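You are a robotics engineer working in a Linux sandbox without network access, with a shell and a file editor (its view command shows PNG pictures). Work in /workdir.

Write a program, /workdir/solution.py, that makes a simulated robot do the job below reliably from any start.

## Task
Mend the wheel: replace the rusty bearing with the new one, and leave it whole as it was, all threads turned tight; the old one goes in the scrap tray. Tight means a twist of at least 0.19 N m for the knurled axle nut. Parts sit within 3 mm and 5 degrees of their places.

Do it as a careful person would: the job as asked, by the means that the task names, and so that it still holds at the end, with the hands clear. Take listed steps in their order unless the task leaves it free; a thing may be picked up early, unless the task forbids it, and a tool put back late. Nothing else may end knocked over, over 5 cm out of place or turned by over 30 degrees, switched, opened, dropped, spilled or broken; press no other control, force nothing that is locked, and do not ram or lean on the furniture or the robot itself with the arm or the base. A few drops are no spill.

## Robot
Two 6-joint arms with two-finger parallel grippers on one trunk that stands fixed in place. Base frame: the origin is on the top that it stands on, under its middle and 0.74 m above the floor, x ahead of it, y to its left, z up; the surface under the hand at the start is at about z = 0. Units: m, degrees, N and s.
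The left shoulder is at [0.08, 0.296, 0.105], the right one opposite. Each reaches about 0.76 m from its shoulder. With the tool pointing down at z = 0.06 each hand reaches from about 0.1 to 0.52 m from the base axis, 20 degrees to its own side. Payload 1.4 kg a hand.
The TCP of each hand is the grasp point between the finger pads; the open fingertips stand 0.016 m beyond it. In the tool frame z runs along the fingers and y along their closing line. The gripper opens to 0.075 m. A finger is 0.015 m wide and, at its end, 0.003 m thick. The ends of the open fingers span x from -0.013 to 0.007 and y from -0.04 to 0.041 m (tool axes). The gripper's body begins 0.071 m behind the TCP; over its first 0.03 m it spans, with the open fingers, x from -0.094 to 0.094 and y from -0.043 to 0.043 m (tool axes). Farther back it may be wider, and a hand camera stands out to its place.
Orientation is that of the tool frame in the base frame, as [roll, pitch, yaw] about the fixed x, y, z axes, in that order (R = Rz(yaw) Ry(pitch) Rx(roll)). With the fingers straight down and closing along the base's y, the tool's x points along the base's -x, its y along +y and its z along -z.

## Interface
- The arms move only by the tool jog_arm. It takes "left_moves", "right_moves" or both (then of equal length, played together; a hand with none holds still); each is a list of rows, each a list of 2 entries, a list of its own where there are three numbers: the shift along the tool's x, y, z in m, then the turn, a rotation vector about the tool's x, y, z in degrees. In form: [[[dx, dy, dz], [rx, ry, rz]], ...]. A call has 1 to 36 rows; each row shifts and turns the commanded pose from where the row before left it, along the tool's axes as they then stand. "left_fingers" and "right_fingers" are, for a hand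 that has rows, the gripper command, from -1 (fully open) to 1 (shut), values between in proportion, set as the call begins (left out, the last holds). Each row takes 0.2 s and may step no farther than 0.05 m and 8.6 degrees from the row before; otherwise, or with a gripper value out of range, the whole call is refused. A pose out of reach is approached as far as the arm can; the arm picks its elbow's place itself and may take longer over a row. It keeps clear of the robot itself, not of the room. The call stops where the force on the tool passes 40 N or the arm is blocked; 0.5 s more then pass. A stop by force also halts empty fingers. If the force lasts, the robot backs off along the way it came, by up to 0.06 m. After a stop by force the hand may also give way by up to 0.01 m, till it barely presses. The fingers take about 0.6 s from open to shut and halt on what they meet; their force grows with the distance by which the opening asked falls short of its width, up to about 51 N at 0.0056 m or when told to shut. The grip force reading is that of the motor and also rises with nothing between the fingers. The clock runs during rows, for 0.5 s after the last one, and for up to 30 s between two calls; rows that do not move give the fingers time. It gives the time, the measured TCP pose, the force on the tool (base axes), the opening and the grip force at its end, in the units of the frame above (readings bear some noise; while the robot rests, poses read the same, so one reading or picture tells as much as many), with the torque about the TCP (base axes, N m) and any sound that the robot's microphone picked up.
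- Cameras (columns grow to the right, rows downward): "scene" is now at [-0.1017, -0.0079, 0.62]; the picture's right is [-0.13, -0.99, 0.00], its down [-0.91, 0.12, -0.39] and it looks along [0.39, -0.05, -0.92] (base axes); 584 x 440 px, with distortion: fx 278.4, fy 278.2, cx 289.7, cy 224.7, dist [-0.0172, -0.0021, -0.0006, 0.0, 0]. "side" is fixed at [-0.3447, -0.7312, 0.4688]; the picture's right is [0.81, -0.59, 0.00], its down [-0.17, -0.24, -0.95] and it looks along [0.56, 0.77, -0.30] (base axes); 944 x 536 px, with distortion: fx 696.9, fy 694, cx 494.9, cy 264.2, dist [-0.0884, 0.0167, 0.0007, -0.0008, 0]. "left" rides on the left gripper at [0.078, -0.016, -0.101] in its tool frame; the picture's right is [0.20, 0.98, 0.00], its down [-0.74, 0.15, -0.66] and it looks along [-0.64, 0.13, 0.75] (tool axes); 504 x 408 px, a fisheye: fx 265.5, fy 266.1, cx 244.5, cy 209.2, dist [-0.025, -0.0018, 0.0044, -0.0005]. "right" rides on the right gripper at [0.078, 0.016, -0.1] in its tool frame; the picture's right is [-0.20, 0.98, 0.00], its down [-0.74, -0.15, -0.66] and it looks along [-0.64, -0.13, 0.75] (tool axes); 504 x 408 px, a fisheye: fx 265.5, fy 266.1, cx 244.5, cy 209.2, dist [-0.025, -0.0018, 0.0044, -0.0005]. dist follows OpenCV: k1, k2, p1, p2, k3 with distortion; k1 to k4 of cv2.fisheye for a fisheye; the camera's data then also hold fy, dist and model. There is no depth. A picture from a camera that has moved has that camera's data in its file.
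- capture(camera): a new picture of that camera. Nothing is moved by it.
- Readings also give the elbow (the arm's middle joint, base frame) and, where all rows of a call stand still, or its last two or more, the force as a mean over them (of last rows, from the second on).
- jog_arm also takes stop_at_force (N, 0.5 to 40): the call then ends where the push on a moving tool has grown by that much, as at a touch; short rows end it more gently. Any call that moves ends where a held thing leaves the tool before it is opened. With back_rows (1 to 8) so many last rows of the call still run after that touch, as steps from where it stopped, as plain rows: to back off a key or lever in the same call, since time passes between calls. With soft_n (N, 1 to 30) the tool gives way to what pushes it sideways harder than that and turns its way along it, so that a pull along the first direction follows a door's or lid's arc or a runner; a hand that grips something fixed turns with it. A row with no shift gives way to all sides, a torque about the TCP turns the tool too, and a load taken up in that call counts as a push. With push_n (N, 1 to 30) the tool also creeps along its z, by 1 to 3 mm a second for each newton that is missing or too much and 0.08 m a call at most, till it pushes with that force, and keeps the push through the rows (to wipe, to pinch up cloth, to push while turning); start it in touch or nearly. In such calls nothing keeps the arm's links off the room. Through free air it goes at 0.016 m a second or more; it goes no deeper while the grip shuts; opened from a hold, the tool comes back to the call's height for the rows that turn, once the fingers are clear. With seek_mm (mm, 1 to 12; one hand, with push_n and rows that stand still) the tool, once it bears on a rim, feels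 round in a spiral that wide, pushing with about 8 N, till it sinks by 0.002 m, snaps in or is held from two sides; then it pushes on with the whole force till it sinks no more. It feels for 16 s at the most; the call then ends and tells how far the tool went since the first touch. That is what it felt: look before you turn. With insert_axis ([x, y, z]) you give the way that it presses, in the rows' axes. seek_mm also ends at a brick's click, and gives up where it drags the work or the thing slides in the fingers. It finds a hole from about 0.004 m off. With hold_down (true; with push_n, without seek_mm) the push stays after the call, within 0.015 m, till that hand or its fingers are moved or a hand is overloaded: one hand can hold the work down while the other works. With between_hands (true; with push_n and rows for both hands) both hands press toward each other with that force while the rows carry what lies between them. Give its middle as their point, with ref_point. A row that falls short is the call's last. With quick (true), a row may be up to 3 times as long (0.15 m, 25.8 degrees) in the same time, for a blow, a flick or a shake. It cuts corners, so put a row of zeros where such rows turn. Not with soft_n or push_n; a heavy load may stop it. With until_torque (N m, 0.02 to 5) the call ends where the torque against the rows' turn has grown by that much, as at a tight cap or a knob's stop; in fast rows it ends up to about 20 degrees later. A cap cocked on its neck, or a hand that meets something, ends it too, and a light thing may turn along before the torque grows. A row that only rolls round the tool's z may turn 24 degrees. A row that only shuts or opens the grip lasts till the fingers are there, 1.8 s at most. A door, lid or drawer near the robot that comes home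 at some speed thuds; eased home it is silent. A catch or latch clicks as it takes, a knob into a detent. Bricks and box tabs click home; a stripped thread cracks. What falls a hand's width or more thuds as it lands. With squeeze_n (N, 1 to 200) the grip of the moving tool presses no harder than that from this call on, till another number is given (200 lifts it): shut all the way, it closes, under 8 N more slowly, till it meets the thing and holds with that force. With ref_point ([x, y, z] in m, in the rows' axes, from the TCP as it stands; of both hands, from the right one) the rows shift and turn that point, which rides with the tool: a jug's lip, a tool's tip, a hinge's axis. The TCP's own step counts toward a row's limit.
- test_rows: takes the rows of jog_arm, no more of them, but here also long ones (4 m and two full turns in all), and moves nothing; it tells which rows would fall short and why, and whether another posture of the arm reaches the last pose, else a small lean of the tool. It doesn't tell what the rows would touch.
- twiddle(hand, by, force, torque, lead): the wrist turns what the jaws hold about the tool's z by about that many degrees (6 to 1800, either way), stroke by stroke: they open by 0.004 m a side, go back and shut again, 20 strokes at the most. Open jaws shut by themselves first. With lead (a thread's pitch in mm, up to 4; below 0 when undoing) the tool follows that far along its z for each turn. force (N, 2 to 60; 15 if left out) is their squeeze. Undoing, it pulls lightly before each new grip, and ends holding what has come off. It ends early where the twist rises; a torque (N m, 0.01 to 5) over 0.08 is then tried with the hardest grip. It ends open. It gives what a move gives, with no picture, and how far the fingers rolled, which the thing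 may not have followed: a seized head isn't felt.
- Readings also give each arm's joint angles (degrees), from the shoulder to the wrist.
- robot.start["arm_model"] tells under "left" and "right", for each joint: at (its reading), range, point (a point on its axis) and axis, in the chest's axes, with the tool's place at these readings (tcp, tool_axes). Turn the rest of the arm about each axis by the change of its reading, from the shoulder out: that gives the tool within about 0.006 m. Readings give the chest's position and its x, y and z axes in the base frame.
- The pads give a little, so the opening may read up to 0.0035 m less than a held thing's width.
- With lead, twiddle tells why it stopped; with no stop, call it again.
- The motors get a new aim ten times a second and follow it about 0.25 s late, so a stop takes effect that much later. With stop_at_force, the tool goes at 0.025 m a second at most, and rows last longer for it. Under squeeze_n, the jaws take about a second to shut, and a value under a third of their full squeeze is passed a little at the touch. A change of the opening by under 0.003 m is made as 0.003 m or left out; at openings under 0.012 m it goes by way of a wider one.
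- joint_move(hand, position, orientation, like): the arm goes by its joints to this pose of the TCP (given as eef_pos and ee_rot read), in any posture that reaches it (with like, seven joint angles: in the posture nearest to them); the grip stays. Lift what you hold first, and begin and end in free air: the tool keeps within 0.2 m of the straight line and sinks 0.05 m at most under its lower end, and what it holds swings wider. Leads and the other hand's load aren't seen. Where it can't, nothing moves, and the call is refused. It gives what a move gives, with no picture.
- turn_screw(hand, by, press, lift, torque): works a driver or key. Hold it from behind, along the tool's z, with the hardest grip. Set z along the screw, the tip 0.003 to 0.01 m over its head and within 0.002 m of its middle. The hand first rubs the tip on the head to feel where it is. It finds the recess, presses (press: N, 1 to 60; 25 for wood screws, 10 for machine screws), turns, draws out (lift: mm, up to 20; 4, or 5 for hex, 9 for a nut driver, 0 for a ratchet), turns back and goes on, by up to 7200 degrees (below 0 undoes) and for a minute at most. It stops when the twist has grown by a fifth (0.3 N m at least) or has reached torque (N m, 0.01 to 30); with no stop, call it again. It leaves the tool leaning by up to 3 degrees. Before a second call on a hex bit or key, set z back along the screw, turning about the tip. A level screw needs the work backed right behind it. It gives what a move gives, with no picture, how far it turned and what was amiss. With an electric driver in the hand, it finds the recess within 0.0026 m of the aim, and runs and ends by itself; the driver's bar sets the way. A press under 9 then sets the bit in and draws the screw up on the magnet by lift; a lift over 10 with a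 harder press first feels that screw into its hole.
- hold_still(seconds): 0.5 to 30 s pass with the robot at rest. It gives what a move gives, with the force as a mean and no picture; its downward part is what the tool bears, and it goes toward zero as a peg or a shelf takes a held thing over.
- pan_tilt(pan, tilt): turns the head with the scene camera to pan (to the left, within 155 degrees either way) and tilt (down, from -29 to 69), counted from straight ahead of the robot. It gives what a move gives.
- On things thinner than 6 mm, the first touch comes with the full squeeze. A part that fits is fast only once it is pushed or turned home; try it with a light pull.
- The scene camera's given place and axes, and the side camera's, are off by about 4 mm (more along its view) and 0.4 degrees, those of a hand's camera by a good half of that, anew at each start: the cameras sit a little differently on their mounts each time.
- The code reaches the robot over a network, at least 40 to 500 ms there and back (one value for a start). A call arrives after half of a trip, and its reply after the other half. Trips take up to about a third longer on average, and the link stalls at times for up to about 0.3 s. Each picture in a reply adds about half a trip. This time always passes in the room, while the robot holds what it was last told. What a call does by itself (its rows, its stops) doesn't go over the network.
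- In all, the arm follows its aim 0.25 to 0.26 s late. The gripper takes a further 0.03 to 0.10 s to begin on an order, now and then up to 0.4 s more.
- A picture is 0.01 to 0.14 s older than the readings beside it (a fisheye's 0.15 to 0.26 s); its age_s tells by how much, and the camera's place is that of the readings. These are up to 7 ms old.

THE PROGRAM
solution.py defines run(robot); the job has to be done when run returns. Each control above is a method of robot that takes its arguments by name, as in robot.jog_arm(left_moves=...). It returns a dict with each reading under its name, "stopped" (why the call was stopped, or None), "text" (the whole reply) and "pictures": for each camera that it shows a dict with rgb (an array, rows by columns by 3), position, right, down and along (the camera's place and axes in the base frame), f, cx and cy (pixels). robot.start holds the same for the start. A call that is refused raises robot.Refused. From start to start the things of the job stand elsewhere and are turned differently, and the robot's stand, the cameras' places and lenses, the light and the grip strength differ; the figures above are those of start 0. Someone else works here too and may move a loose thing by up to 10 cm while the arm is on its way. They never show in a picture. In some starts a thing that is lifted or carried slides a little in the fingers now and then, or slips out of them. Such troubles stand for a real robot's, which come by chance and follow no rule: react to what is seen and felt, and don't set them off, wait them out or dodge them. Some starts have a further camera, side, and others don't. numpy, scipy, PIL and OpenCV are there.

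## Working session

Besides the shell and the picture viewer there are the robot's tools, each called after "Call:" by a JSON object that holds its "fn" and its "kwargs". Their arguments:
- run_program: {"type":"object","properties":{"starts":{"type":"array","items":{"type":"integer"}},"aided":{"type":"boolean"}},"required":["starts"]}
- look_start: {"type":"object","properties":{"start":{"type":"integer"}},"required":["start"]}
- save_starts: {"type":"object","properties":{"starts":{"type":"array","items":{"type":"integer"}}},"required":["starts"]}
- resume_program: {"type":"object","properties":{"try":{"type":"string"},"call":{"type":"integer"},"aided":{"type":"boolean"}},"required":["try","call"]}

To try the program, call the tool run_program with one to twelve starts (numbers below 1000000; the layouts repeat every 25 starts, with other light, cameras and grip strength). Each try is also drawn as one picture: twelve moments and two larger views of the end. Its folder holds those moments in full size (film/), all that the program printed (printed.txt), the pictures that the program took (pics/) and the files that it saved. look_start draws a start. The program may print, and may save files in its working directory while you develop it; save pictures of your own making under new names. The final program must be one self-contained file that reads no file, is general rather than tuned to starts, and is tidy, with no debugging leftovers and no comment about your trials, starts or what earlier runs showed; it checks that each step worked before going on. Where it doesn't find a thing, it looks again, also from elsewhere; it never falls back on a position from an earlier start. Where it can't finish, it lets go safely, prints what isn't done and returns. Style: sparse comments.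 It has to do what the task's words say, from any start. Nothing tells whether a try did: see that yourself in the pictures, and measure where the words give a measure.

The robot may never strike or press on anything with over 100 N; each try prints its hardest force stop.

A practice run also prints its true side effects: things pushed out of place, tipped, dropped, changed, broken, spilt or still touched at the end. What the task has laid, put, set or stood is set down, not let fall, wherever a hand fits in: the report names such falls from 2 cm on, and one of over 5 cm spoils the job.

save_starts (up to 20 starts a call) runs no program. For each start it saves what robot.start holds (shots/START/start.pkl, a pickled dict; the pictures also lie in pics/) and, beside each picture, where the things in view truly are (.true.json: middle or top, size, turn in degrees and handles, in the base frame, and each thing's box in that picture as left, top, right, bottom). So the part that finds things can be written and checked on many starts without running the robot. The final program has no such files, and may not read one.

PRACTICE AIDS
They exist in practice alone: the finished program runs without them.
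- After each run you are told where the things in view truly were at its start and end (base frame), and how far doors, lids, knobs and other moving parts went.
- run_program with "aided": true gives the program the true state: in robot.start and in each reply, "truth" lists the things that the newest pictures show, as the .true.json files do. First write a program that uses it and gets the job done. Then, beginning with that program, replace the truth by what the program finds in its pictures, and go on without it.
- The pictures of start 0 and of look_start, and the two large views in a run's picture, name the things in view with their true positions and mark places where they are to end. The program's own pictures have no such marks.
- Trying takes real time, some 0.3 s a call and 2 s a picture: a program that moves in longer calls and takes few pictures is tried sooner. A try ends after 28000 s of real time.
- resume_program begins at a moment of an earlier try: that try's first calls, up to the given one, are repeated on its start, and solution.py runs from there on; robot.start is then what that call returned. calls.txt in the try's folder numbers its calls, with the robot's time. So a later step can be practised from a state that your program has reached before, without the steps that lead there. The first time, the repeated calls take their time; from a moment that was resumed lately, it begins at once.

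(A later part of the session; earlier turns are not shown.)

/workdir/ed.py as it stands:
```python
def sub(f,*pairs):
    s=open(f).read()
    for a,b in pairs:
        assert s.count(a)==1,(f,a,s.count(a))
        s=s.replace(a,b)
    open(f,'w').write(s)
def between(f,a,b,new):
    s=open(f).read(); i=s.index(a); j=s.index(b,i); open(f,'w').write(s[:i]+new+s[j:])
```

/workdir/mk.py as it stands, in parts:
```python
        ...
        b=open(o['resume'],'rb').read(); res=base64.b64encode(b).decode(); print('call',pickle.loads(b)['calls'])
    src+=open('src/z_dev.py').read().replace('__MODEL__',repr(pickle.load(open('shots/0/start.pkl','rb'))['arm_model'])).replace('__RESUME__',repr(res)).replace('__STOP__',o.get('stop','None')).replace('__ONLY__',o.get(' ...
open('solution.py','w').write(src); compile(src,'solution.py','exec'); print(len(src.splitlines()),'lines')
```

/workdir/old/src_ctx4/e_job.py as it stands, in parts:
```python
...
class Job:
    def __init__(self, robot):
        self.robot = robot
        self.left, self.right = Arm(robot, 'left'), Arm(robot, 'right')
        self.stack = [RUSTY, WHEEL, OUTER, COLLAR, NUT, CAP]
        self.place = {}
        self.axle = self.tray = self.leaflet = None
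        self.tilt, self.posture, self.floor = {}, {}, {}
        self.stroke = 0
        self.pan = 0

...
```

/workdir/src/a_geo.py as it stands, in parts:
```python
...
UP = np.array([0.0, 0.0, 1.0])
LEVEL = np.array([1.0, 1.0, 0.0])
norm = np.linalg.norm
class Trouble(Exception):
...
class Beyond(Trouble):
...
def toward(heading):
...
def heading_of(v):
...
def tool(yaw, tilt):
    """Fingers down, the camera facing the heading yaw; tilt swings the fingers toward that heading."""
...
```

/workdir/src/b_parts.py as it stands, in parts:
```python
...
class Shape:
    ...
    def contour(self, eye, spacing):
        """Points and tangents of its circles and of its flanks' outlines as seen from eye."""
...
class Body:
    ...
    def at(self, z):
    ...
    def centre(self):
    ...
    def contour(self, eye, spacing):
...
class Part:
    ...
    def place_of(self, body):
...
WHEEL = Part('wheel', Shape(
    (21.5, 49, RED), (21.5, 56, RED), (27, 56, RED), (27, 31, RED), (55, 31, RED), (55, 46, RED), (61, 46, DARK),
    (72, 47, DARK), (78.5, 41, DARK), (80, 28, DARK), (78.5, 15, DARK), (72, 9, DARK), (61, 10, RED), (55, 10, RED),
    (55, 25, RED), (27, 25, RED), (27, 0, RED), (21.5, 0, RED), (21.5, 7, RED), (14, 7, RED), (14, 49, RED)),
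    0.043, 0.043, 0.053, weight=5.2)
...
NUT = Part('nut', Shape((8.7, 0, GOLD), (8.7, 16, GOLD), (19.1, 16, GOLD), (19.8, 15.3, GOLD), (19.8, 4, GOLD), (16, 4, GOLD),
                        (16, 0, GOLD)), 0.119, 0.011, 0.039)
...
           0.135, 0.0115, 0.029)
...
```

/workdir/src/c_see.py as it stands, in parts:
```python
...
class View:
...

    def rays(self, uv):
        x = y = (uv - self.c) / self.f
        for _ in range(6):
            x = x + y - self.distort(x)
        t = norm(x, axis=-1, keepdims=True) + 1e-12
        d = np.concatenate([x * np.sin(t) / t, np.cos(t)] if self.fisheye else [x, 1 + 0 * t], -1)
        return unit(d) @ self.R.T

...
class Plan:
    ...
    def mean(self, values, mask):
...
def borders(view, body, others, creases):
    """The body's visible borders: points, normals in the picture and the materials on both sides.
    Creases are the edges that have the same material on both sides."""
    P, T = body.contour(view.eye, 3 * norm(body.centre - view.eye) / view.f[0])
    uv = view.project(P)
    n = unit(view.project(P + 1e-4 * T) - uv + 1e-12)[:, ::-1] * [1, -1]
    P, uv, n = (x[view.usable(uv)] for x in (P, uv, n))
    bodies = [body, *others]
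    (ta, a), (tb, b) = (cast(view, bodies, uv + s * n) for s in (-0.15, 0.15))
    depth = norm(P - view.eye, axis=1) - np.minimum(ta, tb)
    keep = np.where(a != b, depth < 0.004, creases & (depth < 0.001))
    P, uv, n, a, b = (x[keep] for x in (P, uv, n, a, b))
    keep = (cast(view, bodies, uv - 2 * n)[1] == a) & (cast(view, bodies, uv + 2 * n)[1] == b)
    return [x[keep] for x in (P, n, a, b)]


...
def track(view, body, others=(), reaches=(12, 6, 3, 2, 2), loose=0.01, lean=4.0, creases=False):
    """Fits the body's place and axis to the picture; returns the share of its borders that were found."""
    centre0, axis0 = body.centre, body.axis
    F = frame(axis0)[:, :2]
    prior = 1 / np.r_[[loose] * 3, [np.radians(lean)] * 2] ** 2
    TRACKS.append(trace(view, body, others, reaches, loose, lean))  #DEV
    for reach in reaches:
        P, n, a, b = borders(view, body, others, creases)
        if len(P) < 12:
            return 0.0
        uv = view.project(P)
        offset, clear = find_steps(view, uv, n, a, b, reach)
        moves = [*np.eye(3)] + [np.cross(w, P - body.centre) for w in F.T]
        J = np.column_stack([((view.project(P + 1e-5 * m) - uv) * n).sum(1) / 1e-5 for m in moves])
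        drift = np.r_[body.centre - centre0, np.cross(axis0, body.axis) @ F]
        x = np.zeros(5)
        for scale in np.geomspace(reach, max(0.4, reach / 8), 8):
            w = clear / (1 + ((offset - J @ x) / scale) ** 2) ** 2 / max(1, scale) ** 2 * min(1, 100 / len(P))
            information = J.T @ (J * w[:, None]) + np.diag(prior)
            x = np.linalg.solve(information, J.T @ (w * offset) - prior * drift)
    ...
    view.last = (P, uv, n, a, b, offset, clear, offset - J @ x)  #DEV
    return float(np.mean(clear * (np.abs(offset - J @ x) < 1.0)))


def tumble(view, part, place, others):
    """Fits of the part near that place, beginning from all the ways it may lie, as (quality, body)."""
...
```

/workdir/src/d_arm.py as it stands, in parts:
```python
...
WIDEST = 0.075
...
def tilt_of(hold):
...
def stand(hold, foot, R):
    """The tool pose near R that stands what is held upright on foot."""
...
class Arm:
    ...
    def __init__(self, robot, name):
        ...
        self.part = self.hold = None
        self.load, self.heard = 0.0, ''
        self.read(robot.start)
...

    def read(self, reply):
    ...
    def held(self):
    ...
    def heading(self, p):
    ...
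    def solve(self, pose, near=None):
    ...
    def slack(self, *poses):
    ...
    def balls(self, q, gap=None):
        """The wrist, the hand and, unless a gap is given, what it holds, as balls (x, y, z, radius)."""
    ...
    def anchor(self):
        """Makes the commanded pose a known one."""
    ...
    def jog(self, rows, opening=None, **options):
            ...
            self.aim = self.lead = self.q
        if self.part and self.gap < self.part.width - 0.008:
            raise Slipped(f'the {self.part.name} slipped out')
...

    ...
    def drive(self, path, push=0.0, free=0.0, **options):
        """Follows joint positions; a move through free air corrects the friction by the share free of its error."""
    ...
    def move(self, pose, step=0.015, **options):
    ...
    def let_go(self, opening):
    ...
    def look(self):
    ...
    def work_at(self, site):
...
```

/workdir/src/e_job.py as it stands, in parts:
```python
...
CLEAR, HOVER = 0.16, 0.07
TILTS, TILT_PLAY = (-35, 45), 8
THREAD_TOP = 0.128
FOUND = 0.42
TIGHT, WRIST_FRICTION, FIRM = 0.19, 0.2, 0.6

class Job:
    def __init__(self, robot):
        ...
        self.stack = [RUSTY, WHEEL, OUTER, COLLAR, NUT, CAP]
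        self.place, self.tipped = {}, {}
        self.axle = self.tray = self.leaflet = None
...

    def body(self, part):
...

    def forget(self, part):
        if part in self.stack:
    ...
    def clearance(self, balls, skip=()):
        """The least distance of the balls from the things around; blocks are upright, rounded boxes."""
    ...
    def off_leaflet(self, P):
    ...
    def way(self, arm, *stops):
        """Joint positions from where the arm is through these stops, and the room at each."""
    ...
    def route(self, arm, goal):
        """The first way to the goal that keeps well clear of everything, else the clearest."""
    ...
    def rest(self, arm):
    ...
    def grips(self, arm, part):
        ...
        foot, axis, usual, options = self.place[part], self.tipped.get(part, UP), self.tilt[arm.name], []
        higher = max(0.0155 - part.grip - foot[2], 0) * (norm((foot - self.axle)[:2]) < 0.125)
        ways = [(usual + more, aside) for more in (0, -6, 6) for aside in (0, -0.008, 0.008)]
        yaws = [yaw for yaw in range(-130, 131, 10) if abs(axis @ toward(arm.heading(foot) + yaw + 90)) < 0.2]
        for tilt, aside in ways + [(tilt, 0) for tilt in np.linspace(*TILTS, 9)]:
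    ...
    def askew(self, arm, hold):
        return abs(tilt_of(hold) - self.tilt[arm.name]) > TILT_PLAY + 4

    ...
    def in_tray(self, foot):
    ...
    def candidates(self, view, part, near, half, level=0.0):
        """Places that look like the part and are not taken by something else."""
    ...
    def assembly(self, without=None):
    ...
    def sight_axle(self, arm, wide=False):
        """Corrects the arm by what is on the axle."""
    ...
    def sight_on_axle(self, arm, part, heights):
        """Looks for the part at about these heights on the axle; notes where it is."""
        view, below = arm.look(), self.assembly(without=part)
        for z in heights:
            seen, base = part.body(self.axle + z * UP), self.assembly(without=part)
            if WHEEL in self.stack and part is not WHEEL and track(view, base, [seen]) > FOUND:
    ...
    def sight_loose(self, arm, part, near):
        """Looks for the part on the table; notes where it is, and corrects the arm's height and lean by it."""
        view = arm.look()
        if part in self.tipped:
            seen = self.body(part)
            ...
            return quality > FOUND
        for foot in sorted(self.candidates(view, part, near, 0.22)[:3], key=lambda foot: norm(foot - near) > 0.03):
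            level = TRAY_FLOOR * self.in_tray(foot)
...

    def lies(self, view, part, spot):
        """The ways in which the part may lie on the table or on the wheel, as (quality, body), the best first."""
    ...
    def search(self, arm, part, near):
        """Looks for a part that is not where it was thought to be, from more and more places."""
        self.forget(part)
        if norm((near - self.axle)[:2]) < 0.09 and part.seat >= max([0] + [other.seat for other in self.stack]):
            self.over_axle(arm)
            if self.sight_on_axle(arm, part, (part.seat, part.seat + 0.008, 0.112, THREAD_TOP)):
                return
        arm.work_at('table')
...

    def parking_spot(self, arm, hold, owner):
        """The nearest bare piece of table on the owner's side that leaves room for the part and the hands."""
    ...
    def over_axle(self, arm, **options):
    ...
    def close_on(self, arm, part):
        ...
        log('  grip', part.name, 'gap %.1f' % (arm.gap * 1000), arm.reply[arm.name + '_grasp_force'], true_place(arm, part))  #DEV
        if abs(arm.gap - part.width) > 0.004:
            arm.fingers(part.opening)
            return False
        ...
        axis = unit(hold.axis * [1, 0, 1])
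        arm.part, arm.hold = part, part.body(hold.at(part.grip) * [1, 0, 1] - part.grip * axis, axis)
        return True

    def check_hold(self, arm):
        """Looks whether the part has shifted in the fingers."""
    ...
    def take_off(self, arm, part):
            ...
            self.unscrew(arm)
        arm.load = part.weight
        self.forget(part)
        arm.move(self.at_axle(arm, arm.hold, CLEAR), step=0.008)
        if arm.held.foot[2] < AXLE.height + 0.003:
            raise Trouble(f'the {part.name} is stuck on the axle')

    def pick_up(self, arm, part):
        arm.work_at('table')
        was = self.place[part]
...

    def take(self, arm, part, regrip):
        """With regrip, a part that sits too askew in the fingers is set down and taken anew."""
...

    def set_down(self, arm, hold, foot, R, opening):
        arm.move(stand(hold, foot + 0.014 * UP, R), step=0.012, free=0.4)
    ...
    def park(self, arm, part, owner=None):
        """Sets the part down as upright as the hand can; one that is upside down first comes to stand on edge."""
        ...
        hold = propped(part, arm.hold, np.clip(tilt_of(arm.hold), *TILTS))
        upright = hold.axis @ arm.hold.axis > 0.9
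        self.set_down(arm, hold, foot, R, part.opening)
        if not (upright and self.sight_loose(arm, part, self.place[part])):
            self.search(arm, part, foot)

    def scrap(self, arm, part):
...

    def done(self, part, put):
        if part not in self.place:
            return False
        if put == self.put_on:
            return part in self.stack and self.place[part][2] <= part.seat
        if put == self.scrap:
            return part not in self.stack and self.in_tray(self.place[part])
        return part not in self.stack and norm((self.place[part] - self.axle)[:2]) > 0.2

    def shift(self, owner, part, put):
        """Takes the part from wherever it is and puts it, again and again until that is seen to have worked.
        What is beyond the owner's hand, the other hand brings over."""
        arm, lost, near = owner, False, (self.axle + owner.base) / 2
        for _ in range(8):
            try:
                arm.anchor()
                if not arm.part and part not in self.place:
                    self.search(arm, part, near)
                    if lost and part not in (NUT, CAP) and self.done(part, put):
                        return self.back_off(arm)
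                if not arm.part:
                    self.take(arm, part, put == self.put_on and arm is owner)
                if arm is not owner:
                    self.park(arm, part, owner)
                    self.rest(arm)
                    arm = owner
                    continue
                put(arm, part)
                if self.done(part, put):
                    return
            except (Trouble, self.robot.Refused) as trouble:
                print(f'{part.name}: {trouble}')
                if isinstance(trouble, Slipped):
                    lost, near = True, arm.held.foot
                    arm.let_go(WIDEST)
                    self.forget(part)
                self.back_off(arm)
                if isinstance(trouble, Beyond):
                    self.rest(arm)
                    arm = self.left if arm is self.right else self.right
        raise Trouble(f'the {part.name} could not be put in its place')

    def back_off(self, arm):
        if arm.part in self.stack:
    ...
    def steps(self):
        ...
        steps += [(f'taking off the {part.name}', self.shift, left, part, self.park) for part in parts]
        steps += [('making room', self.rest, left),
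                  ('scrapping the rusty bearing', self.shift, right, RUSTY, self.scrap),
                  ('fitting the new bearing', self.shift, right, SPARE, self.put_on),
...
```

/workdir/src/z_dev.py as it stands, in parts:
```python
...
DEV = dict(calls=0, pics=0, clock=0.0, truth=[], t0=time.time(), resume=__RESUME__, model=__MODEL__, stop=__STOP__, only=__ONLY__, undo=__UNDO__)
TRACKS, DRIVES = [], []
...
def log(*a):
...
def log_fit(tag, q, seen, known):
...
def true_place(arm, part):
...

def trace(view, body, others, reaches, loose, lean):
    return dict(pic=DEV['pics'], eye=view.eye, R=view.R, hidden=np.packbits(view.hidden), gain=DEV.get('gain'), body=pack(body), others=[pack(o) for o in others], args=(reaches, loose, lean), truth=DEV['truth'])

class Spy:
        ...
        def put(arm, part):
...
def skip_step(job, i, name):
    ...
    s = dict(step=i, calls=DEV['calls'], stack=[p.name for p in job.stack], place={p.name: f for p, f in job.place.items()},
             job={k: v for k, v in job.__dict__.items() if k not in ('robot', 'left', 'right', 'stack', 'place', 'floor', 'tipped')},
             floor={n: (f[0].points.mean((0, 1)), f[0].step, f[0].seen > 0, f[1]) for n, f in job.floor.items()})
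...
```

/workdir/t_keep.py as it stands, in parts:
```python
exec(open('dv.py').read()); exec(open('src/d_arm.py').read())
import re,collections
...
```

```bash
cd /workdir && python3 - <<'E'
from ed import sub, between
C='src/c_see.py'
sub(C,
("""    P, T = body.contour(view.eye, 3 * norm(body.centre - view.eye) / view.f[0])
""","""    P, T = body.contour(view.eye, 3 * view.pixel(body.centre))
"""),
("""    def rays(self, uv):""","""    def pixel(self, p):
        return norm(p - self.eye) / self.f[0]

    def rays(self, uv):"""),
("""    return float(np.mean(clear * (np.abs(offset - J @ x) < 1.0)))
""","""    whole = creases * 2.5 * body.shapes[0][0].radius / view.pixel(body.centre)
    return float(clear @ (np.abs(offset - J @ x) < 1.0)) / max(len(P), whole)
"""))
s=open(C).read(); s=s[:s.index('def tumble(')]+'''def leaning(lean, heading):
    return np.cos(np.radians(lean)) * UP + np.sin(np.radians(lean)) * toward(heading)


def tumble(view, part, middle, axes, others, **options):
    """The different fits of the part around that point, beginning from each of the axes, as (quality, body)."""
    fits, height = [], part.shape.height
    for axis in axes:
        seen = part.body(middle - height / 2 * axis, axis)
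        quality = track(view, seen, others, creases=True, **options)
        if part not in (NUT, CAP) and seen.axis[2] < 0:
            seen = part.body(seen.at(height), -seen.axis)
        if not any(better >= quality and other.axis @ seen.axis > 0.98 for better, other in fits):
            fits.append((quality, seen))
    return fits


'''
open(C,'w').write(s)

sub('src/d_arm.py',
("self.load, self.heard = 0.0, ''","self.load, self.width, self.heard = 0.0, 0.0, ''"),
("self.gap < self.part.width - 0.008:","self.gap < max(self.width - 0.008, 0.005):"))

J='src/e_job.py'
s=open(J).read().replace('self.tipped','self.fallen'); open(J,'w').write(s)
sub(J,
("FOUND = 0.42\n","FOUND, SURE = 0.42, 0.5\nDISH_RADIUS, DISH_HEIGHT = 0.041, 0.09\n"),
("""        self.place, self.fallen = {}, {}
""","""        self.place = {}
        self.fallen = {}  # the axes of parts that do not simply stand on the table or sit on the axle
"""),
("""A tipped part is taken across its level diameter.\"\"\"""","""A tipped part is taken across its level diameter,
        else by its faces.\"\"\""""),
("""        higher = max(0.0155 - part.grip - foot[2], 0) * (norm((foot - self.axle)[:2]) < 0.125)
""","""        higher = max(min(0.0155 - foot[2], part.shape.height + 0.002) - part.grip, 0) * (self.from_axle(foot) < 0.125)
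"""),
("if abs(axis @ toward(arm.heading(foot) + yaw + 90)) < 0.2]","if not 0.2 < abs(axis @ toward(arm.heading(foot) + yaw + 90)) < 0.97]"),
("        return abs(tilt_of(hold) - self.tilt[arm.name]) > TILT_PLAY + 4","        return abs(tilt_of(hold) - self.tilt[arm.name]) > TILT_PLAY + 4 or abs(hold.axis[1]) > 0.5"),
("""    def forget(self, part):""","""    def from_axle(self, p):
        return norm((p - self.axle)[:2])

    def forget(self, part):"""),
("        for z in heights:\n","        for z in (z for z in heights if z >= part.seat):\n"),
)
between(J,"        view = arm.look()\n        if part in self.fallen:","        for foot in sorted(self.candidates(view, part, near, 0.22)",'''        if part in self.fallen:
            return self.sight_fallen(arm, part)
        view = arm.look()
''')
between(J,"    def lies(self, view, part, spot):","    def parking_spot(",'''    def sight_fallen(self, arm, part):
        """Beside the axle, the things on it show where the hand is; then the part need not be seen well."""
        seen = self.body(part)
        placed = self.from_axle(seen.foot) < 0.12 and WHEEL in self.stack and self.sight_axle(arm)
        quality = track(arm.look(), seen, [self.assembly()], (20, 10, 5, 3, 2, 2)[2 * placed:], 0.003 if placed else 0.01, 5, True)
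        log_fit(part.name + ' fallen %d' % placed, quality, seen, self.body(part))  #DEV
        if quality > FOUND:
            self.place[part], self.fallen[part] = part.place_of(seen), seen.axis
        return placed or quality > FOUND

    def look_at(self, arm, target, side, distances):
        """A picture of the target, from that many degrees to the side; None if the hand cannot get there."""
        for distance, tilt in ((d, t) for d in distances for t in (10, 30, -15, 45)):
            R = tool(arm.heading(target) + side, tilt)
            p = target - distance * R[:, 2]
            q = arm.solve((p, R))
            if arm.chain.slack(q) > 2 and p[1] > -0.42 and self.clearance(arm.balls(q)) > 0.025:
                try:
                    path = self.route(arm, q)
                except Trouble:
                    continue
                arm.drive(path, free=0.4)
                if self.from_axle(target) < 0.12 and WHEEL in self.stack:
                    self.sight_axle(arm)
                return arm.look()
        return None

    def lies(self, view, part, target, half):
        """The ways in which the part may lie around the target, on the table or on the wheel, the best first."""
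        others, fits = [self.assembly()], []
        axes = [UP, -UP] + [leaning(lean, a) for lean in (35, 65, 95, 130) for a in range(0, 360, 40)]
        if target[2] > 0.06 and part is CAP:
            for a in range(0, 360, 15):
                axes = [leaning(lean, a) for lean in (-120, -90, -60, 60, 90, 120)] + [toward(a + 90), toward(a - 90)]
                middle = self.axle + DISH_RADIUS * toward(a) + DISH_HEIGHT * UP
                fits += tumble(view, part, middle, axes, others, reaches=(8, 4, 2, 2), loose=0.002, lean=8)
        else:
            for foot in self.candidates(view, part, target, half, 0.085 * (target[2] > 0.06))[:3]:
                fits += tumble(view, part, foot + 0.012 * UP, axes, others, reaches=(16, 8, 4, 3, 2, 2), loose=0.02, lean=20)
        return sorted([(quality, seen) for quality, seen in fits if quality > FOUND and -0.02 < seen.centre[2] < 0.13
                       and self.off_leaflet(seen.centre[None])[0] > -0.01], key=lambda fit: -fit[0])

    def examine(self, arm, part, target):
        """Finds how the part lies near the target. One picture leaves open which way it leans, so two are compared."""
        views = [self.look_at(arm, target, side, (0.1, 0.14, 0.2, 0.28)) for side in (-25, 25)]
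        best, found = SURE, None
        log('  examine', target * 1000, [v is not None for v in views], true_place(arm, part))  #DEV
        for view, other in (views, views[::-1]) if all(views) else ():
            for first, guess in self.lies(view, part, target, 0.08)[:8]:
                seen = part.body(guess.foot, guess.axis)
                second = track(other, seen, [self.assembly()], (12, 6, 3, 2, 2), 0.005, 5, True)
                score = (first + second) / 2 - 0.5 * norm(seen.axis - guess.axis) + 0.03 * (seen.lean < 12)
                log('   lie %.2f %.2f score %.2f lean %.0f to %.0f' % (first, second, score, seen.lean, heading_of(seen.axis)), seen.at(part.shape.height / 2) * 1000, (seen.centre - guess.centre) * 1000)  #DEV
                if score > best:
                    best, found = score, seen
        if found and found.lean < 12 and found.foot[2] < 0.025 and self.from_axle(found.foot) > 0.09:
            return self.sight_loose(arm, part, found.foot * LEVEL)
        if found:
            self.place[part], self.fallen[part] = part.place_of(found), found.axis
        return found is not None

    def search(self, arm, part, near):
        """Looks for a part that is not where it was thought to be: on the axle, on the wheel, then ever farther off."""
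        self.forget(part)
        if self.from_axle(near) < 0.09 and part.seat >= max([0] + [other.seat for other in self.stack]):
            self.over_axle(arm)
            if self.sight_on_axle(arm, part, (part.seat, part.seat + 0.008, 0.112, THREAD_TOP)):
                return
        arm.work_at('table')
        if self.from_axle(near) < 0.15 and WHEEL in self.stack and self.examine(arm, part, self.axle + DISH_HEIGHT * UP):
            return
        near = near * LEVEL
        spots = [arm.base + radius * toward(a) for radius in (0.22, 0.48) for a in range(-105, 106, 42)]
        for spot in sorted([near, self.axle] + spots, key=lambda spot: norm(spot - near)):
            view = self.look_at(arm, spot, 0, (0.17, 0.25, 0.35))
            log('  sweep', spot * 1000, view is not None)  #DEV
            for quality, seen in self.lies(view, part, spot, 0.25)[:1] if view else ():
                log('   glimpse %.2f' % quality, seen.centre * 1000)  #DEV
                if quality > SURE and self.examine(arm, part, seen.centre):
                    return
        raise Beyond(f'the {arm.name} hand camera does not find the {part.name}')

''')
sub(J,
("        if abs(arm.gap - part.width) > 0.004:\n","        if arm.gap < 0.008 or (abs(arm.gap - part.width) > 0.004 and part not in self.fallen):\n"),
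("""        arm.part, arm.hold = part, part.body(hold.at(part.grip) * [1, 0, 1] - part.grip * axis, axis)
""","""        arm.part, arm.width = part, arm.gap
        arm.hold = part.body(hold.at(part.grip) * [1, 0, 1] - part.grip * axis, axis)
"""),
("""            arm.load = part.weight
            self.forget(part)
        arm.move(stand(hold, was + HOVER""","""            arm.load = part.weight
        if arm.part or part in self.fallen:
            self.forget(part)
        arm.move(stand(hold, was + HOVER"""),
)
between(J,"    def take(self, arm, part, regrip):","    def set_down(",'''    def take(self, arm, part, regrip, near):
        """A fallen part, and with regrip one that sits askew in the fingers, is set down and taken anew."""
        for _ in range(10):
            if part not in self.place:
                self.search(arm, part, near)
            near, fallen = self.place[part], part in self.fallen
            (self.take_off if part in self.stack else self.pick_up)(arm, part)
            if arm.part:
                self.check_hold(arm)
                if not regrip or not (fallen or self.askew(arm, arm.hold)):
                    return
                self.park(arm, part)
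        raise Trouble(f'the {part.name} could not be picked up')

''')
sub(J,
("""        upright = hold.axis @ arm.hold.axis > 0.9
        self.set_down(arm, hold, foot, R, part.opening)
        if not (upright and self.sight_loose(arm, part, self.place[part])):
            self.search(arm, part, foot)
""","""        upright = hold.axis @ arm.hold.axis > 0.9 and not arm.unsure
        self.set_down(arm, hold, foot, R, part.opening)
        if not (self.sight_loose(arm, part, self.place[part]) if upright else self.examine(arm, part, foot)):
            self.search(arm, part, foot)
"""),
("        arm.part, arm.width = part, arm.gap\n","        arm.part, arm.width, arm.unsure = part, arm.gap, part in self.fallen\n"),
("            near, fallen = self.place[part], part in self.fallen\n","            near = self.place[part]\n"),
("                if not regrip or not (fallen or self.askew(arm, arm.hold)):","                if not (regrip and (arm.unsure or self.askew(arm, arm.hold))):"),
)
sub('src/d_arm.py',("self.load, self.width, self.heard = 0.0, 0.0, ''","self.load, self.width, self.unsure, self.heard = 0.0, 0.0, False, ''"))
between(J,"    def done(self, part, put):","    def back_off(self, arm):",'''    def done(self, part, put):
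        """A part that has fallen beside the wheel may stay there until the wheel is out of the way."""
        place = self.place.get(part)
        if put == self.park and WHEEL in self.stack and part not in self.stack:
            return place is None or place[2] < 0.05
        if place is None or (part in self.stack) != (put == self.put_on):
            return False
        if put == self.put_on:
            return place[2] <= part.seat
        if put == self.scrap:
            return self.in_tray(place)
        return self.from_axle(place) > 0.2 and part not in self.fallen

    def shift(self, owner, part, put):
        """Takes the part from wherever it is and puts it, again and again until that is seen to have worked.
        What is beyond the owner's hand, the other hand brings over."""
        arm, near = owner, (self.axle + owner.base) / 2
        must_feel = put == self.put_on and part in (NUT, CAP)
        for _ in range(10):
            try:
                arm.anchor()
                if not arm.part:
                    if part not in self.place:
                        self.search(arm, part, near)
                    if self.done(part, put) and not must_feel and arm is owner:
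                        return
                    near = self.place[part]
                    self.take(arm, part, put == self.put_on and arm is owner)
                if arm is not owner:
                    self.park(arm, part, owner)
                    self.rest(arm)
                    arm = owner
                    continue
                put(arm, part)
                if self.done(part, put):
                    return
            except (Trouble, self.robot.Refused) as trouble:
                print(f'{part.name}: {trouble}')
                if isinstance(trouble, Slipped):
                    near = arm.held.foot
                    arm.let_go(WIDEST)
                    self.forget(part)
                self.back_off(arm)
                if isinstance(trouble, Beyond):
                    self.rest(arm)
                    if put == self.park and self.done(part, put):
                        return
                    arm = self.left if arm is self.right else self.right
        raise Trouble(f'the {part.name} could not be put in its place')

''')
sub(J,
("    def take(self, arm, part, regrip, near):","    def take(self, arm, part, regrip):"),
("""        for _ in range(10):
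            if part not in self.place:
                self.search(arm, part, near)
            near = self.place[part]
            (self.take_off""","""        for _ in range(10):
            (self.take_off"""),
("""        if arm.part or part in self.fallen:
            self.forget(part)
        arm.move(stand(hold, was + HOVER * UP, R), step=0.012)
""","""            self.forget(part)
        arm.move(stand(hold, was + HOVER * UP, R), step=0.012)
        if part in self.fallen:
            self.search(arm, part, was)
"""),
("""        steps += [('making room', self.rest, left),
""","""        steps += [(f'laying the {part.name} ready', self.shift, left, part, self.park) for part in parts[:-1]]
        steps += [('making room', self.rest, left),
"""),
("    def pick_up(self, arm, part):\n        arm.work_at('table')","    def pick_up(self, arm, part):\n        arm.work_at('table')"),
)
sub('src/z_dev.py',("'floor', 'tipped')","'floor', 'fallen')"),
("def trace(view, body, others, reaches, loose, lean):","def trace(view, body, others, reaches, loose, lean):\n    if TRACKS and TRACKS[-1]['pic'] == DEV['pics'] and lean in (20, 8): return TRACKS.pop()"))
E
python3 mk.py dev; grep -n "def pick_up" -A34 src/e_job.py
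```

```text
1730 lines
451:    def pick_up(self, arm, part):
452-        arm.work_at('table')
453-        was = self.place[part]
454-        nearest = min(np.linspace(arm.base, was * LEVEL, 30), key=norm)
455-        if norm(nearest) < 0.22:
456-            self.turn_head(round(heading_of(nearest)))
457-        self.go(arm, arm.gate(arm.heading(was)), opening=WIDEST)
458-        hold, R, opening, room, path = self.approach(arm, part)
459-        arm.drive(path, free=0.4)
460-        if not self.sight_loose(arm, part, was):
461-            return self.search(arm, part, was)
462-        if norm(self.place[part] - was) > np.clip(room - 0.01, 0.008, 0.025):
463-            return
464-        was = self.place[part]
465-        arm.move(stand(hold, was + 0.028 * UP, R), free=0.4)
466-        if not self.sight_loose(arm, part, was) or norm(self.place[part] - was) > 0.012:
467-            return arm.move(stand(hold, was + HOVER * UP, R))
468-        arm.settle(stand(hold, self.place[part], R), 0.003, step=0.007, opening=opening)
469-        if self.close_on(arm, part):
470-            arm.load = part.weight
471-            self.forget(part)
472-        arm.move(stand(hold, was + HOVER * UP, R), step=0.012)
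473-        if part in self.fallen:
474-            self.search(arm, part, was)
475-
476-    def take(self, arm, part, regrip):
477-        """A fallen part, and with regrip one that sits askew in the fingers, is set down and taken anew."""
478-        for _ in range(10):
479-            (self.take_off if part in self.stack else self.pick_up)(arm, part)
480-            if arm.part:
481-                self.check_hold(arm)
482-                if not (regrip and (arm.unsure or self.askew(arm, arm.hold))):
483-                    return
484-                self.park(arm, part)
485-        raise Trouble(f'the {part.name} could not be picked up')
```

```bash
cd /workdir && ls && wc -l src/*.py && cat mk.py && cat src/a_geo.py src/b_parts.py
```

```text
a.txt
arm.py
b.txt
devlib.py
dv.py
ed.py
exp_drift.py
exp_keep.py
exp_nut.py
exp_plan.py
fing.py
fing2.py
kin.py
lst.py
m.png
m2.png
mk.py
mkexp.py
mont.py
obs.pkl
off.py
old
pics
reach.py
rp.py
runs
shapes.py
shots
solution.py
src
start0
t_all.py
t_bad.py
t_bias.py
t_dish.py
t_fr.py
t_fr2.py
t_keep.py
t_keep2.py
t_keep3.py
t_keep4.py
t_lie.py
t_pics.py
t_px.py
t_shape.py
t_survey.py
top.py
trk.py
vis.py
z1.py
  111 src/a_geo.py
  143 src/b_parts.py
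  231 src/c_see.py
  301 src/d_arm.py
  813 src/e_job.py
  131 src/z_dev.py
 1730 total
"""mk.py final | dev [stop=N] [resume=runs/X/ckNN.pkl]"""
import sys,pickle,glob,base64
src=''.join(open(f).read() for f in sorted(glob.glob('src/[a-y]_*.py')))
if sys.argv[1]=='final':
    src=''.join(l for l in src.splitlines(True) if '#DEV' not in l)
else:
    o=dict(a.split('=') for a in sys.argv[2:]); res=None
    if 'resume' in o:
        b=open(o['resume'],'rb').read(); res=base64.b64encode(b).decode(); print('call',pickle.loads(b)['calls'])
    src+=open('src/z_dev.py').read().replace('__MODEL__',repr(pickle.load(open('shots/0/start.pkl','rb'))['arm_model'])).replace('__RESUME__',repr(res)).replace('__STOP__',o.get('stop','None')).replace('__ONLY__',o.get('only','0')).replace('__UNDO__',o.get('undo','0'))
open('solution.py','w').write(src); compile(src,'solution.py','exec'); print(len(src.splitlines()),'lines')
"""Mends the sack truck wheel: strips the axle, swaps the rusty bearing and builds the stack up again."""
import cv2
import numpy as np
from scipy.spatial.transform import Rotation

UP = np.array([0.0, 0.0, 1.0])
LEVEL = np.array([1.0, 1.0, 0.0])
norm = np.linalg.norm


class Trouble(Exception):
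    pass


class Slipped(Trouble):
    pass


class Beyond(Trouble):
    """This hand cannot find or reach the part; the other one may."""


# Geometry

def unit(v):
    return v / norm(v, axis=-1, keepdims=True)


def ramp(x, lo, hi):
    return np.clip((x - lo) / (hi - lo), 0, 1)


def rotv(v):
    return Rotation.from_rotvec(v).as_matrix()


def logr(R):
    return Rotation.from_matrix(R).as_rotvec()


def toward(heading):
    return np.array([np.cos(np.radians(heading)), np.sin(np.radians(heading)), 0.0])


def heading_of(v):
    return np.degrees(np.arctan2(v[1], v[0]))


def wrap(angle):
    return (angle + 180) % 360 - 180


def frame(axis):
    x = unit(np.cross([0.0, 1.0, 0.0], axis) if abs(axis[1]) < 0.9 else np.cross(axis, UP))
    return np.column_stack([x, np.cross(axis, x), axis])


def tool(yaw, tilt):
    """Fingers down, the camera facing the heading yaw; tilt swings the fingers toward that heading."""
    return Rotation.from_euler('ZY', [yaw, 180 - tilt], degrees=True).as_matrix()


class Chain:
    def __init__(self, model, chest):
        self.used = [i for i, a in enumerate(model['axis']) if norm(a) > 0.5]
        self.at = np.radians(model['at'])[self.used]
        self.low, self.high = np.radians(model['range'])[self.used].T
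        self.points = np.array(model['point'])[self.used] + chest
        self.axes = unit(np.array(model['axis'])[self.used])
        self.skews = [np.cross(np.eye(3), a) for a in self.axes]
        self.tcp = np.array(model['tcp']) + chest
        self.R = Rotation.from_matrix(np.array(model['tool_axes']).T).as_matrix()

    def links(self, q):
        """The tool's pose, and a point and the axis of each joint."""
        R, t, points, axes = np.eye(3), np.zeros(3), [], []
        for p, a, K, d in zip(self.points, self.axes, self.skews, q - self.at):
            points.append(R @ p + t)
            axes.append(R @ a)
            S = np.eye(3) + np.sin(d) * K + (1 - np.cos(d)) * K @ K
            t = t + R @ (p - S @ p)
            R = R @ S
        return R @ self.tcp + t, R @ self.R, np.array(points), np.array(axes)

    def forward(self, q):
        p, R, points, axes = self.links(q)
        return p, R, np.vstack([np.cross(axes, p - points).T, axes.T])

    def guess(self, p, R):
        d = p - 0.15 * R[:, 2] - 0.044 * R[:, 0] - self.points[0]
        heading = np.arctan2(d[1], d[0])
        twist = (np.arctan2(-R[0, 1], R[1, 1]) - heading + np.pi) % (2 * np.pi) - np.pi
        return np.r_[heading * np.sign(self.axes[0, 2]), np.radians([10, 105, 55, 90]), twist * np.sign(self.axes[5, 2])]

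    def inverse(self, p, R, q):
        """Joint angles near q for a pose, whatever the joints' ranges; None if it is beyond the arm."""
        weight = np.array([1, 1, 1, 0.2, 0.2, 0.2])
        for _ in range(30):
            here, axes, J = self.forward(q)
            e = np.r_[p - here, logr(R @ axes.T)] * weight
            if norm(e) < 1e-5:
                return q
            J = J * weight[:, None]
            dq = np.linalg.solve(J.T @ J + 1e-4 * np.eye(6), J.T @ e)
            q = q + dq * min(1, 0.4 / np.abs(dq).max())
        return None

    def slack(self, q):
        return -np.inf if q is None else np.degrees(np.minimum(q - self.low, self.high - q).min())


# The parts

RED, DARK, STEEL, BLUE, GOLD, GREEN, RUST, NONE, OUTSIDE = range(9)


class Shape:
    """A turned part; its outline is given as (radius, height, material of the face that follows) in mm."""

    def __init__(self, *outline):
        points = np.array(outline, float)
        self.a = points[:, :2] / 1000
        self.b = np.roll(self.a, -1, axis=0)
        self.material = points[:, 2].astype(int)
        self.radius, self.height = self.a.max(0)

    def cast(self, o, d):
        (r0, z0), (r1, z1) = self.a.T, self.b.T
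        flat = z1 == z0
        k = (r1 - r0) / np.where(flat, 1, z1 - z0)
        dz = np.where(np.abs(d[:, 2:]) < 1e-9, 1e-9, d[:, 2:])
        dd, od, oo = (d[:, :2] ** 2).sum(1, keepdims=True), d[:, :2] @ o[:2, None], o[:2] @ o[:2]
        m = r0 + k * (o[2] - z0)
        A, B, C = dd - (k * dz) ** 2, od - m * k * dz, oo - m * m
        with np.errstate(invalid='ignore', divide='ignore'):
            root = np.sqrt(B * B - A * C)
            best = np.full(A.shape, np.inf)
            for t in ((-B - root) / A, (-B + root) / A):
                z = o[2] + t * dz
                best = np.where(~flat & (t > 0) & ((z - z0) * (z - z1) <= 0), np.minimum(best, t), best)
            t = (z0 - o[2]) / dz
            r = np.sqrt(oo + 2 * t * od + t * t * dd)
            best = np.where(flat & (t > 0) & ((r - r0) * (r - r1) <= 0), t, best)
        return best.min(1), self.material[best.argmin(1)]

    def contour(self, eye, spacing):
        """Points and tangents of its circles and of its flanks' outlines as seen from eye."""
        P, T = [], []
        for (r0, z0), (r1, z1) in zip(self.a, self.b):
            if r0 > 0:
                a = np.linspace(0, 2 * np.pi, int(np.clip(2 * np.pi * r0 / spacing, 16, 120)), endpoint=False)
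                P.append(np.c_[r0 * np.cos(a), r0 * np.sin(a), np.full(len(a), z0)])
                T.append(np.c_[-np.sin(a), np.cos(a), 0 * a])
            if abs(z1 - z0) > 0.002 and r0 > 0:
                c = (r0 + (r1 - r0) / (z1 - z0) * (eye[2] - z0)) / (norm(eye[:2]) + 1e-9)
                for side in (-1, 1) if abs(c) < 1 else ():
                    a = np.arctan2(eye[1], eye[0]) + side * np.arccos(c)
                    p0, p1 = (np.array([r * np.cos(a), r * np.sin(a), z]) for r, z in ((r0, z0), (r1, z1)))
                    n = int(abs(z1 - z0) / spacing) + 1
                    P.append(p0 + np.outer(np.arange(n) + 0.5, p1 - p0) / n)
                    T.append(np.tile(unit(p1 - p0), (n, 1)))
        return np.vstack(P), np.vstack(T)


class Body:
    """Shapes on one axis, each with the height of its foot."""

    def __init__(self, shapes, foot, axis=UP):
        self.shapes, self.foot, self.axis = shapes, np.array(foot, float), np.array(axis, float)
        self.middle = max((z + 0.75 * s.height for s, z in shapes if s is not AXLE), default=0.0)
        self.spread = np.zeros((5, 5))

    def at(self, z):
        return self.foot + z * self.axis

    @property
    def centre(self):
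        return self.at(self.middle)

    @property
    def lean(self):
        return np.degrees(np.arccos(np.clip(self.axis[2], -1, 1)))

    def carried(self, p, R):
        return Body(self.shapes, p + R @ self.foot, R @ self.axis)

    def within(self, p, R):
        return self.carried(-R.T @ p, R.T)

    def distance(self, P):
        z = (P - self.foot) @ self.axis
        r = norm(P - self.foot - np.outer(z, self.axis), axis=1)
        outlines = [np.float32(shape.a + [0, foot]) for shape, foot in self.shapes]
        return -np.max([[cv2.pointPolygonTest(outline, point, True) for point in zip(r, z)] for outline in outlines], axis=0)

    def cast(self, eye, d):
        F = frame(self.axis)
        t, m = map(np.array, zip(*(s.cast((eye - self.at(z)) @ F, d @ F) for s, z in self.shapes)))
        return t.min(0), m[t.argmin(0), np.arange(len(d))]

    def contour(self, eye, spacing):
        F = frame(self.axis)
        found = [(*s.contour((eye - self.at(z)) @ F, spacing), z) for s, z in self.shapes]
        return np.vstack([P @ F.T + self.at(z) for P, _, z in found]), np.vstack([T @ F.T for _, T, _ in found])


class Part:
    """seat: height of its foot on the axle; the pads take it at the height grip, where it is so wide."""

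    def __init__(self, name, shape, seat, grip, width, weight=0.0, play=0.013):
        self.name, self.shape, self.seat, self.grip, self.width, self.weight = name, shape, seat, grip, width, weight
        self.opening = min(width + 2 * play, 0.075)

    def body(self, foot, axis=UP):
        return Body([(self.shape, 0.0)], foot, axis)

    def lying(self, place, axis):
        """The part with that axis, lying where the pads would take it if it stood on place."""
        half = self.shape.height / 2
        return self.body(place + self.grip * UP - (half + (self.grip - half) * axis[2]) * axis, axis)

    def place_of(self, body):
        return body.foot - self.lying(0 * UP, body.axis).foot


def ring(bore, radius, height, material):
    return Shape(*((r, z, material) for r, z in (
        (bore + 1, 0), (bore, 1), (bore, height - 1), (bore + 1, height),
        (radius - 1, height), (radius, height - 1), (radius, 1), (radius - 1, 0))))


AXLE = Shape((0, 143, STEEL), (5, 143, NONE), (5, 128, STEEL), (8, 128, NONE), (8, 119, NONE), (10, 117, NONE),
             (10, 34, NONE), (0, 34, NONE))
STAND = Shape((0, 34, GREEN), (18, 34, GREEN), (18, 8, GREEN), (48, 8, GREEN), (48, 0, GREEN), (0, 0, GREEN))
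BEARING = Shape((10.5, 1, NONE), (10.5, 15, NONE), (11.2, 16, STEEL), (13, 16, BLUE), (18, 16, STEEL), (20.2, 16, NONE),
                (21, 15, NONE), (21, 1, NONE), (20.2, 0, STEEL), (18, 0, BLUE), (13, 0, STEEL), (11.2, 0, NONE))
RUSTY = Part('rusty bearing', ring(10.5, 21, 16, RUST), 0.034, 0.0085, 0.041)
SPARE = Part('new bearing', BEARING, 0.034, 0.009, 0.041, play=0.01)
WHEEL = Part('wheel', Shape(
    (21.5, 49, RED), (21.5, 56, RED), (27, 56, RED), (27, 31, RED), (55, 31, RED), (55, 46, RED), (61, 46, DARK),
    (72, 47, DARK), (78.5, 41, DARK), (80, 28, DARK), (78.5, 15, DARK), (72, 9, DARK), (61, 10, RED), (55, 10, RED),
    (55, 25, RED), (27, 25, RED), (27, 0, RED), (21.5, 0, RED), (21.5, 7, RED), (14, 7, RED), (14, 49, RED)),
    0.043, 0.043, 0.053, weight=5.2)
OUTER = Part('outer bearing', BEARING, 0.092, 0.0155, 0.041)
COLLAR = Part('collar', ring(10.4, 15.8, 10, DARK), 0.108, 0.009, 0.031)
NUT = Part('nut', Shape((8.7, 0, GOLD), (8.7, 16, GOLD), (19.1, 16, GOLD), (19.8, 15.3, GOLD), (19.8, 4, GOLD), (16, 4, GOLD),
                        (16, 0, GOLD)), 0.119, 0.011, 0.039)
CAP = Part('cap', Shape((0, 18, RED), (11.8, 18, RED), (14.8, 15, RED), (14.8, 0, RED), (5, 0, RED), (5, 10, RED), (0, 10, RED)),
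           0.135, 0.0115, 0.029)
PITCH = 0.0015
TRAY_HALF, TRAY_RIM, TRAY_FLOOR = np.array([0.07, 0.05]), 0.036, 0.004
LEAFLET_HALF, LEAFLET_DEPTH, LEAFLET_TOP, LEAFLET_SLOPE = 0.21, 0.2, 0.265, np.radians(63)
```

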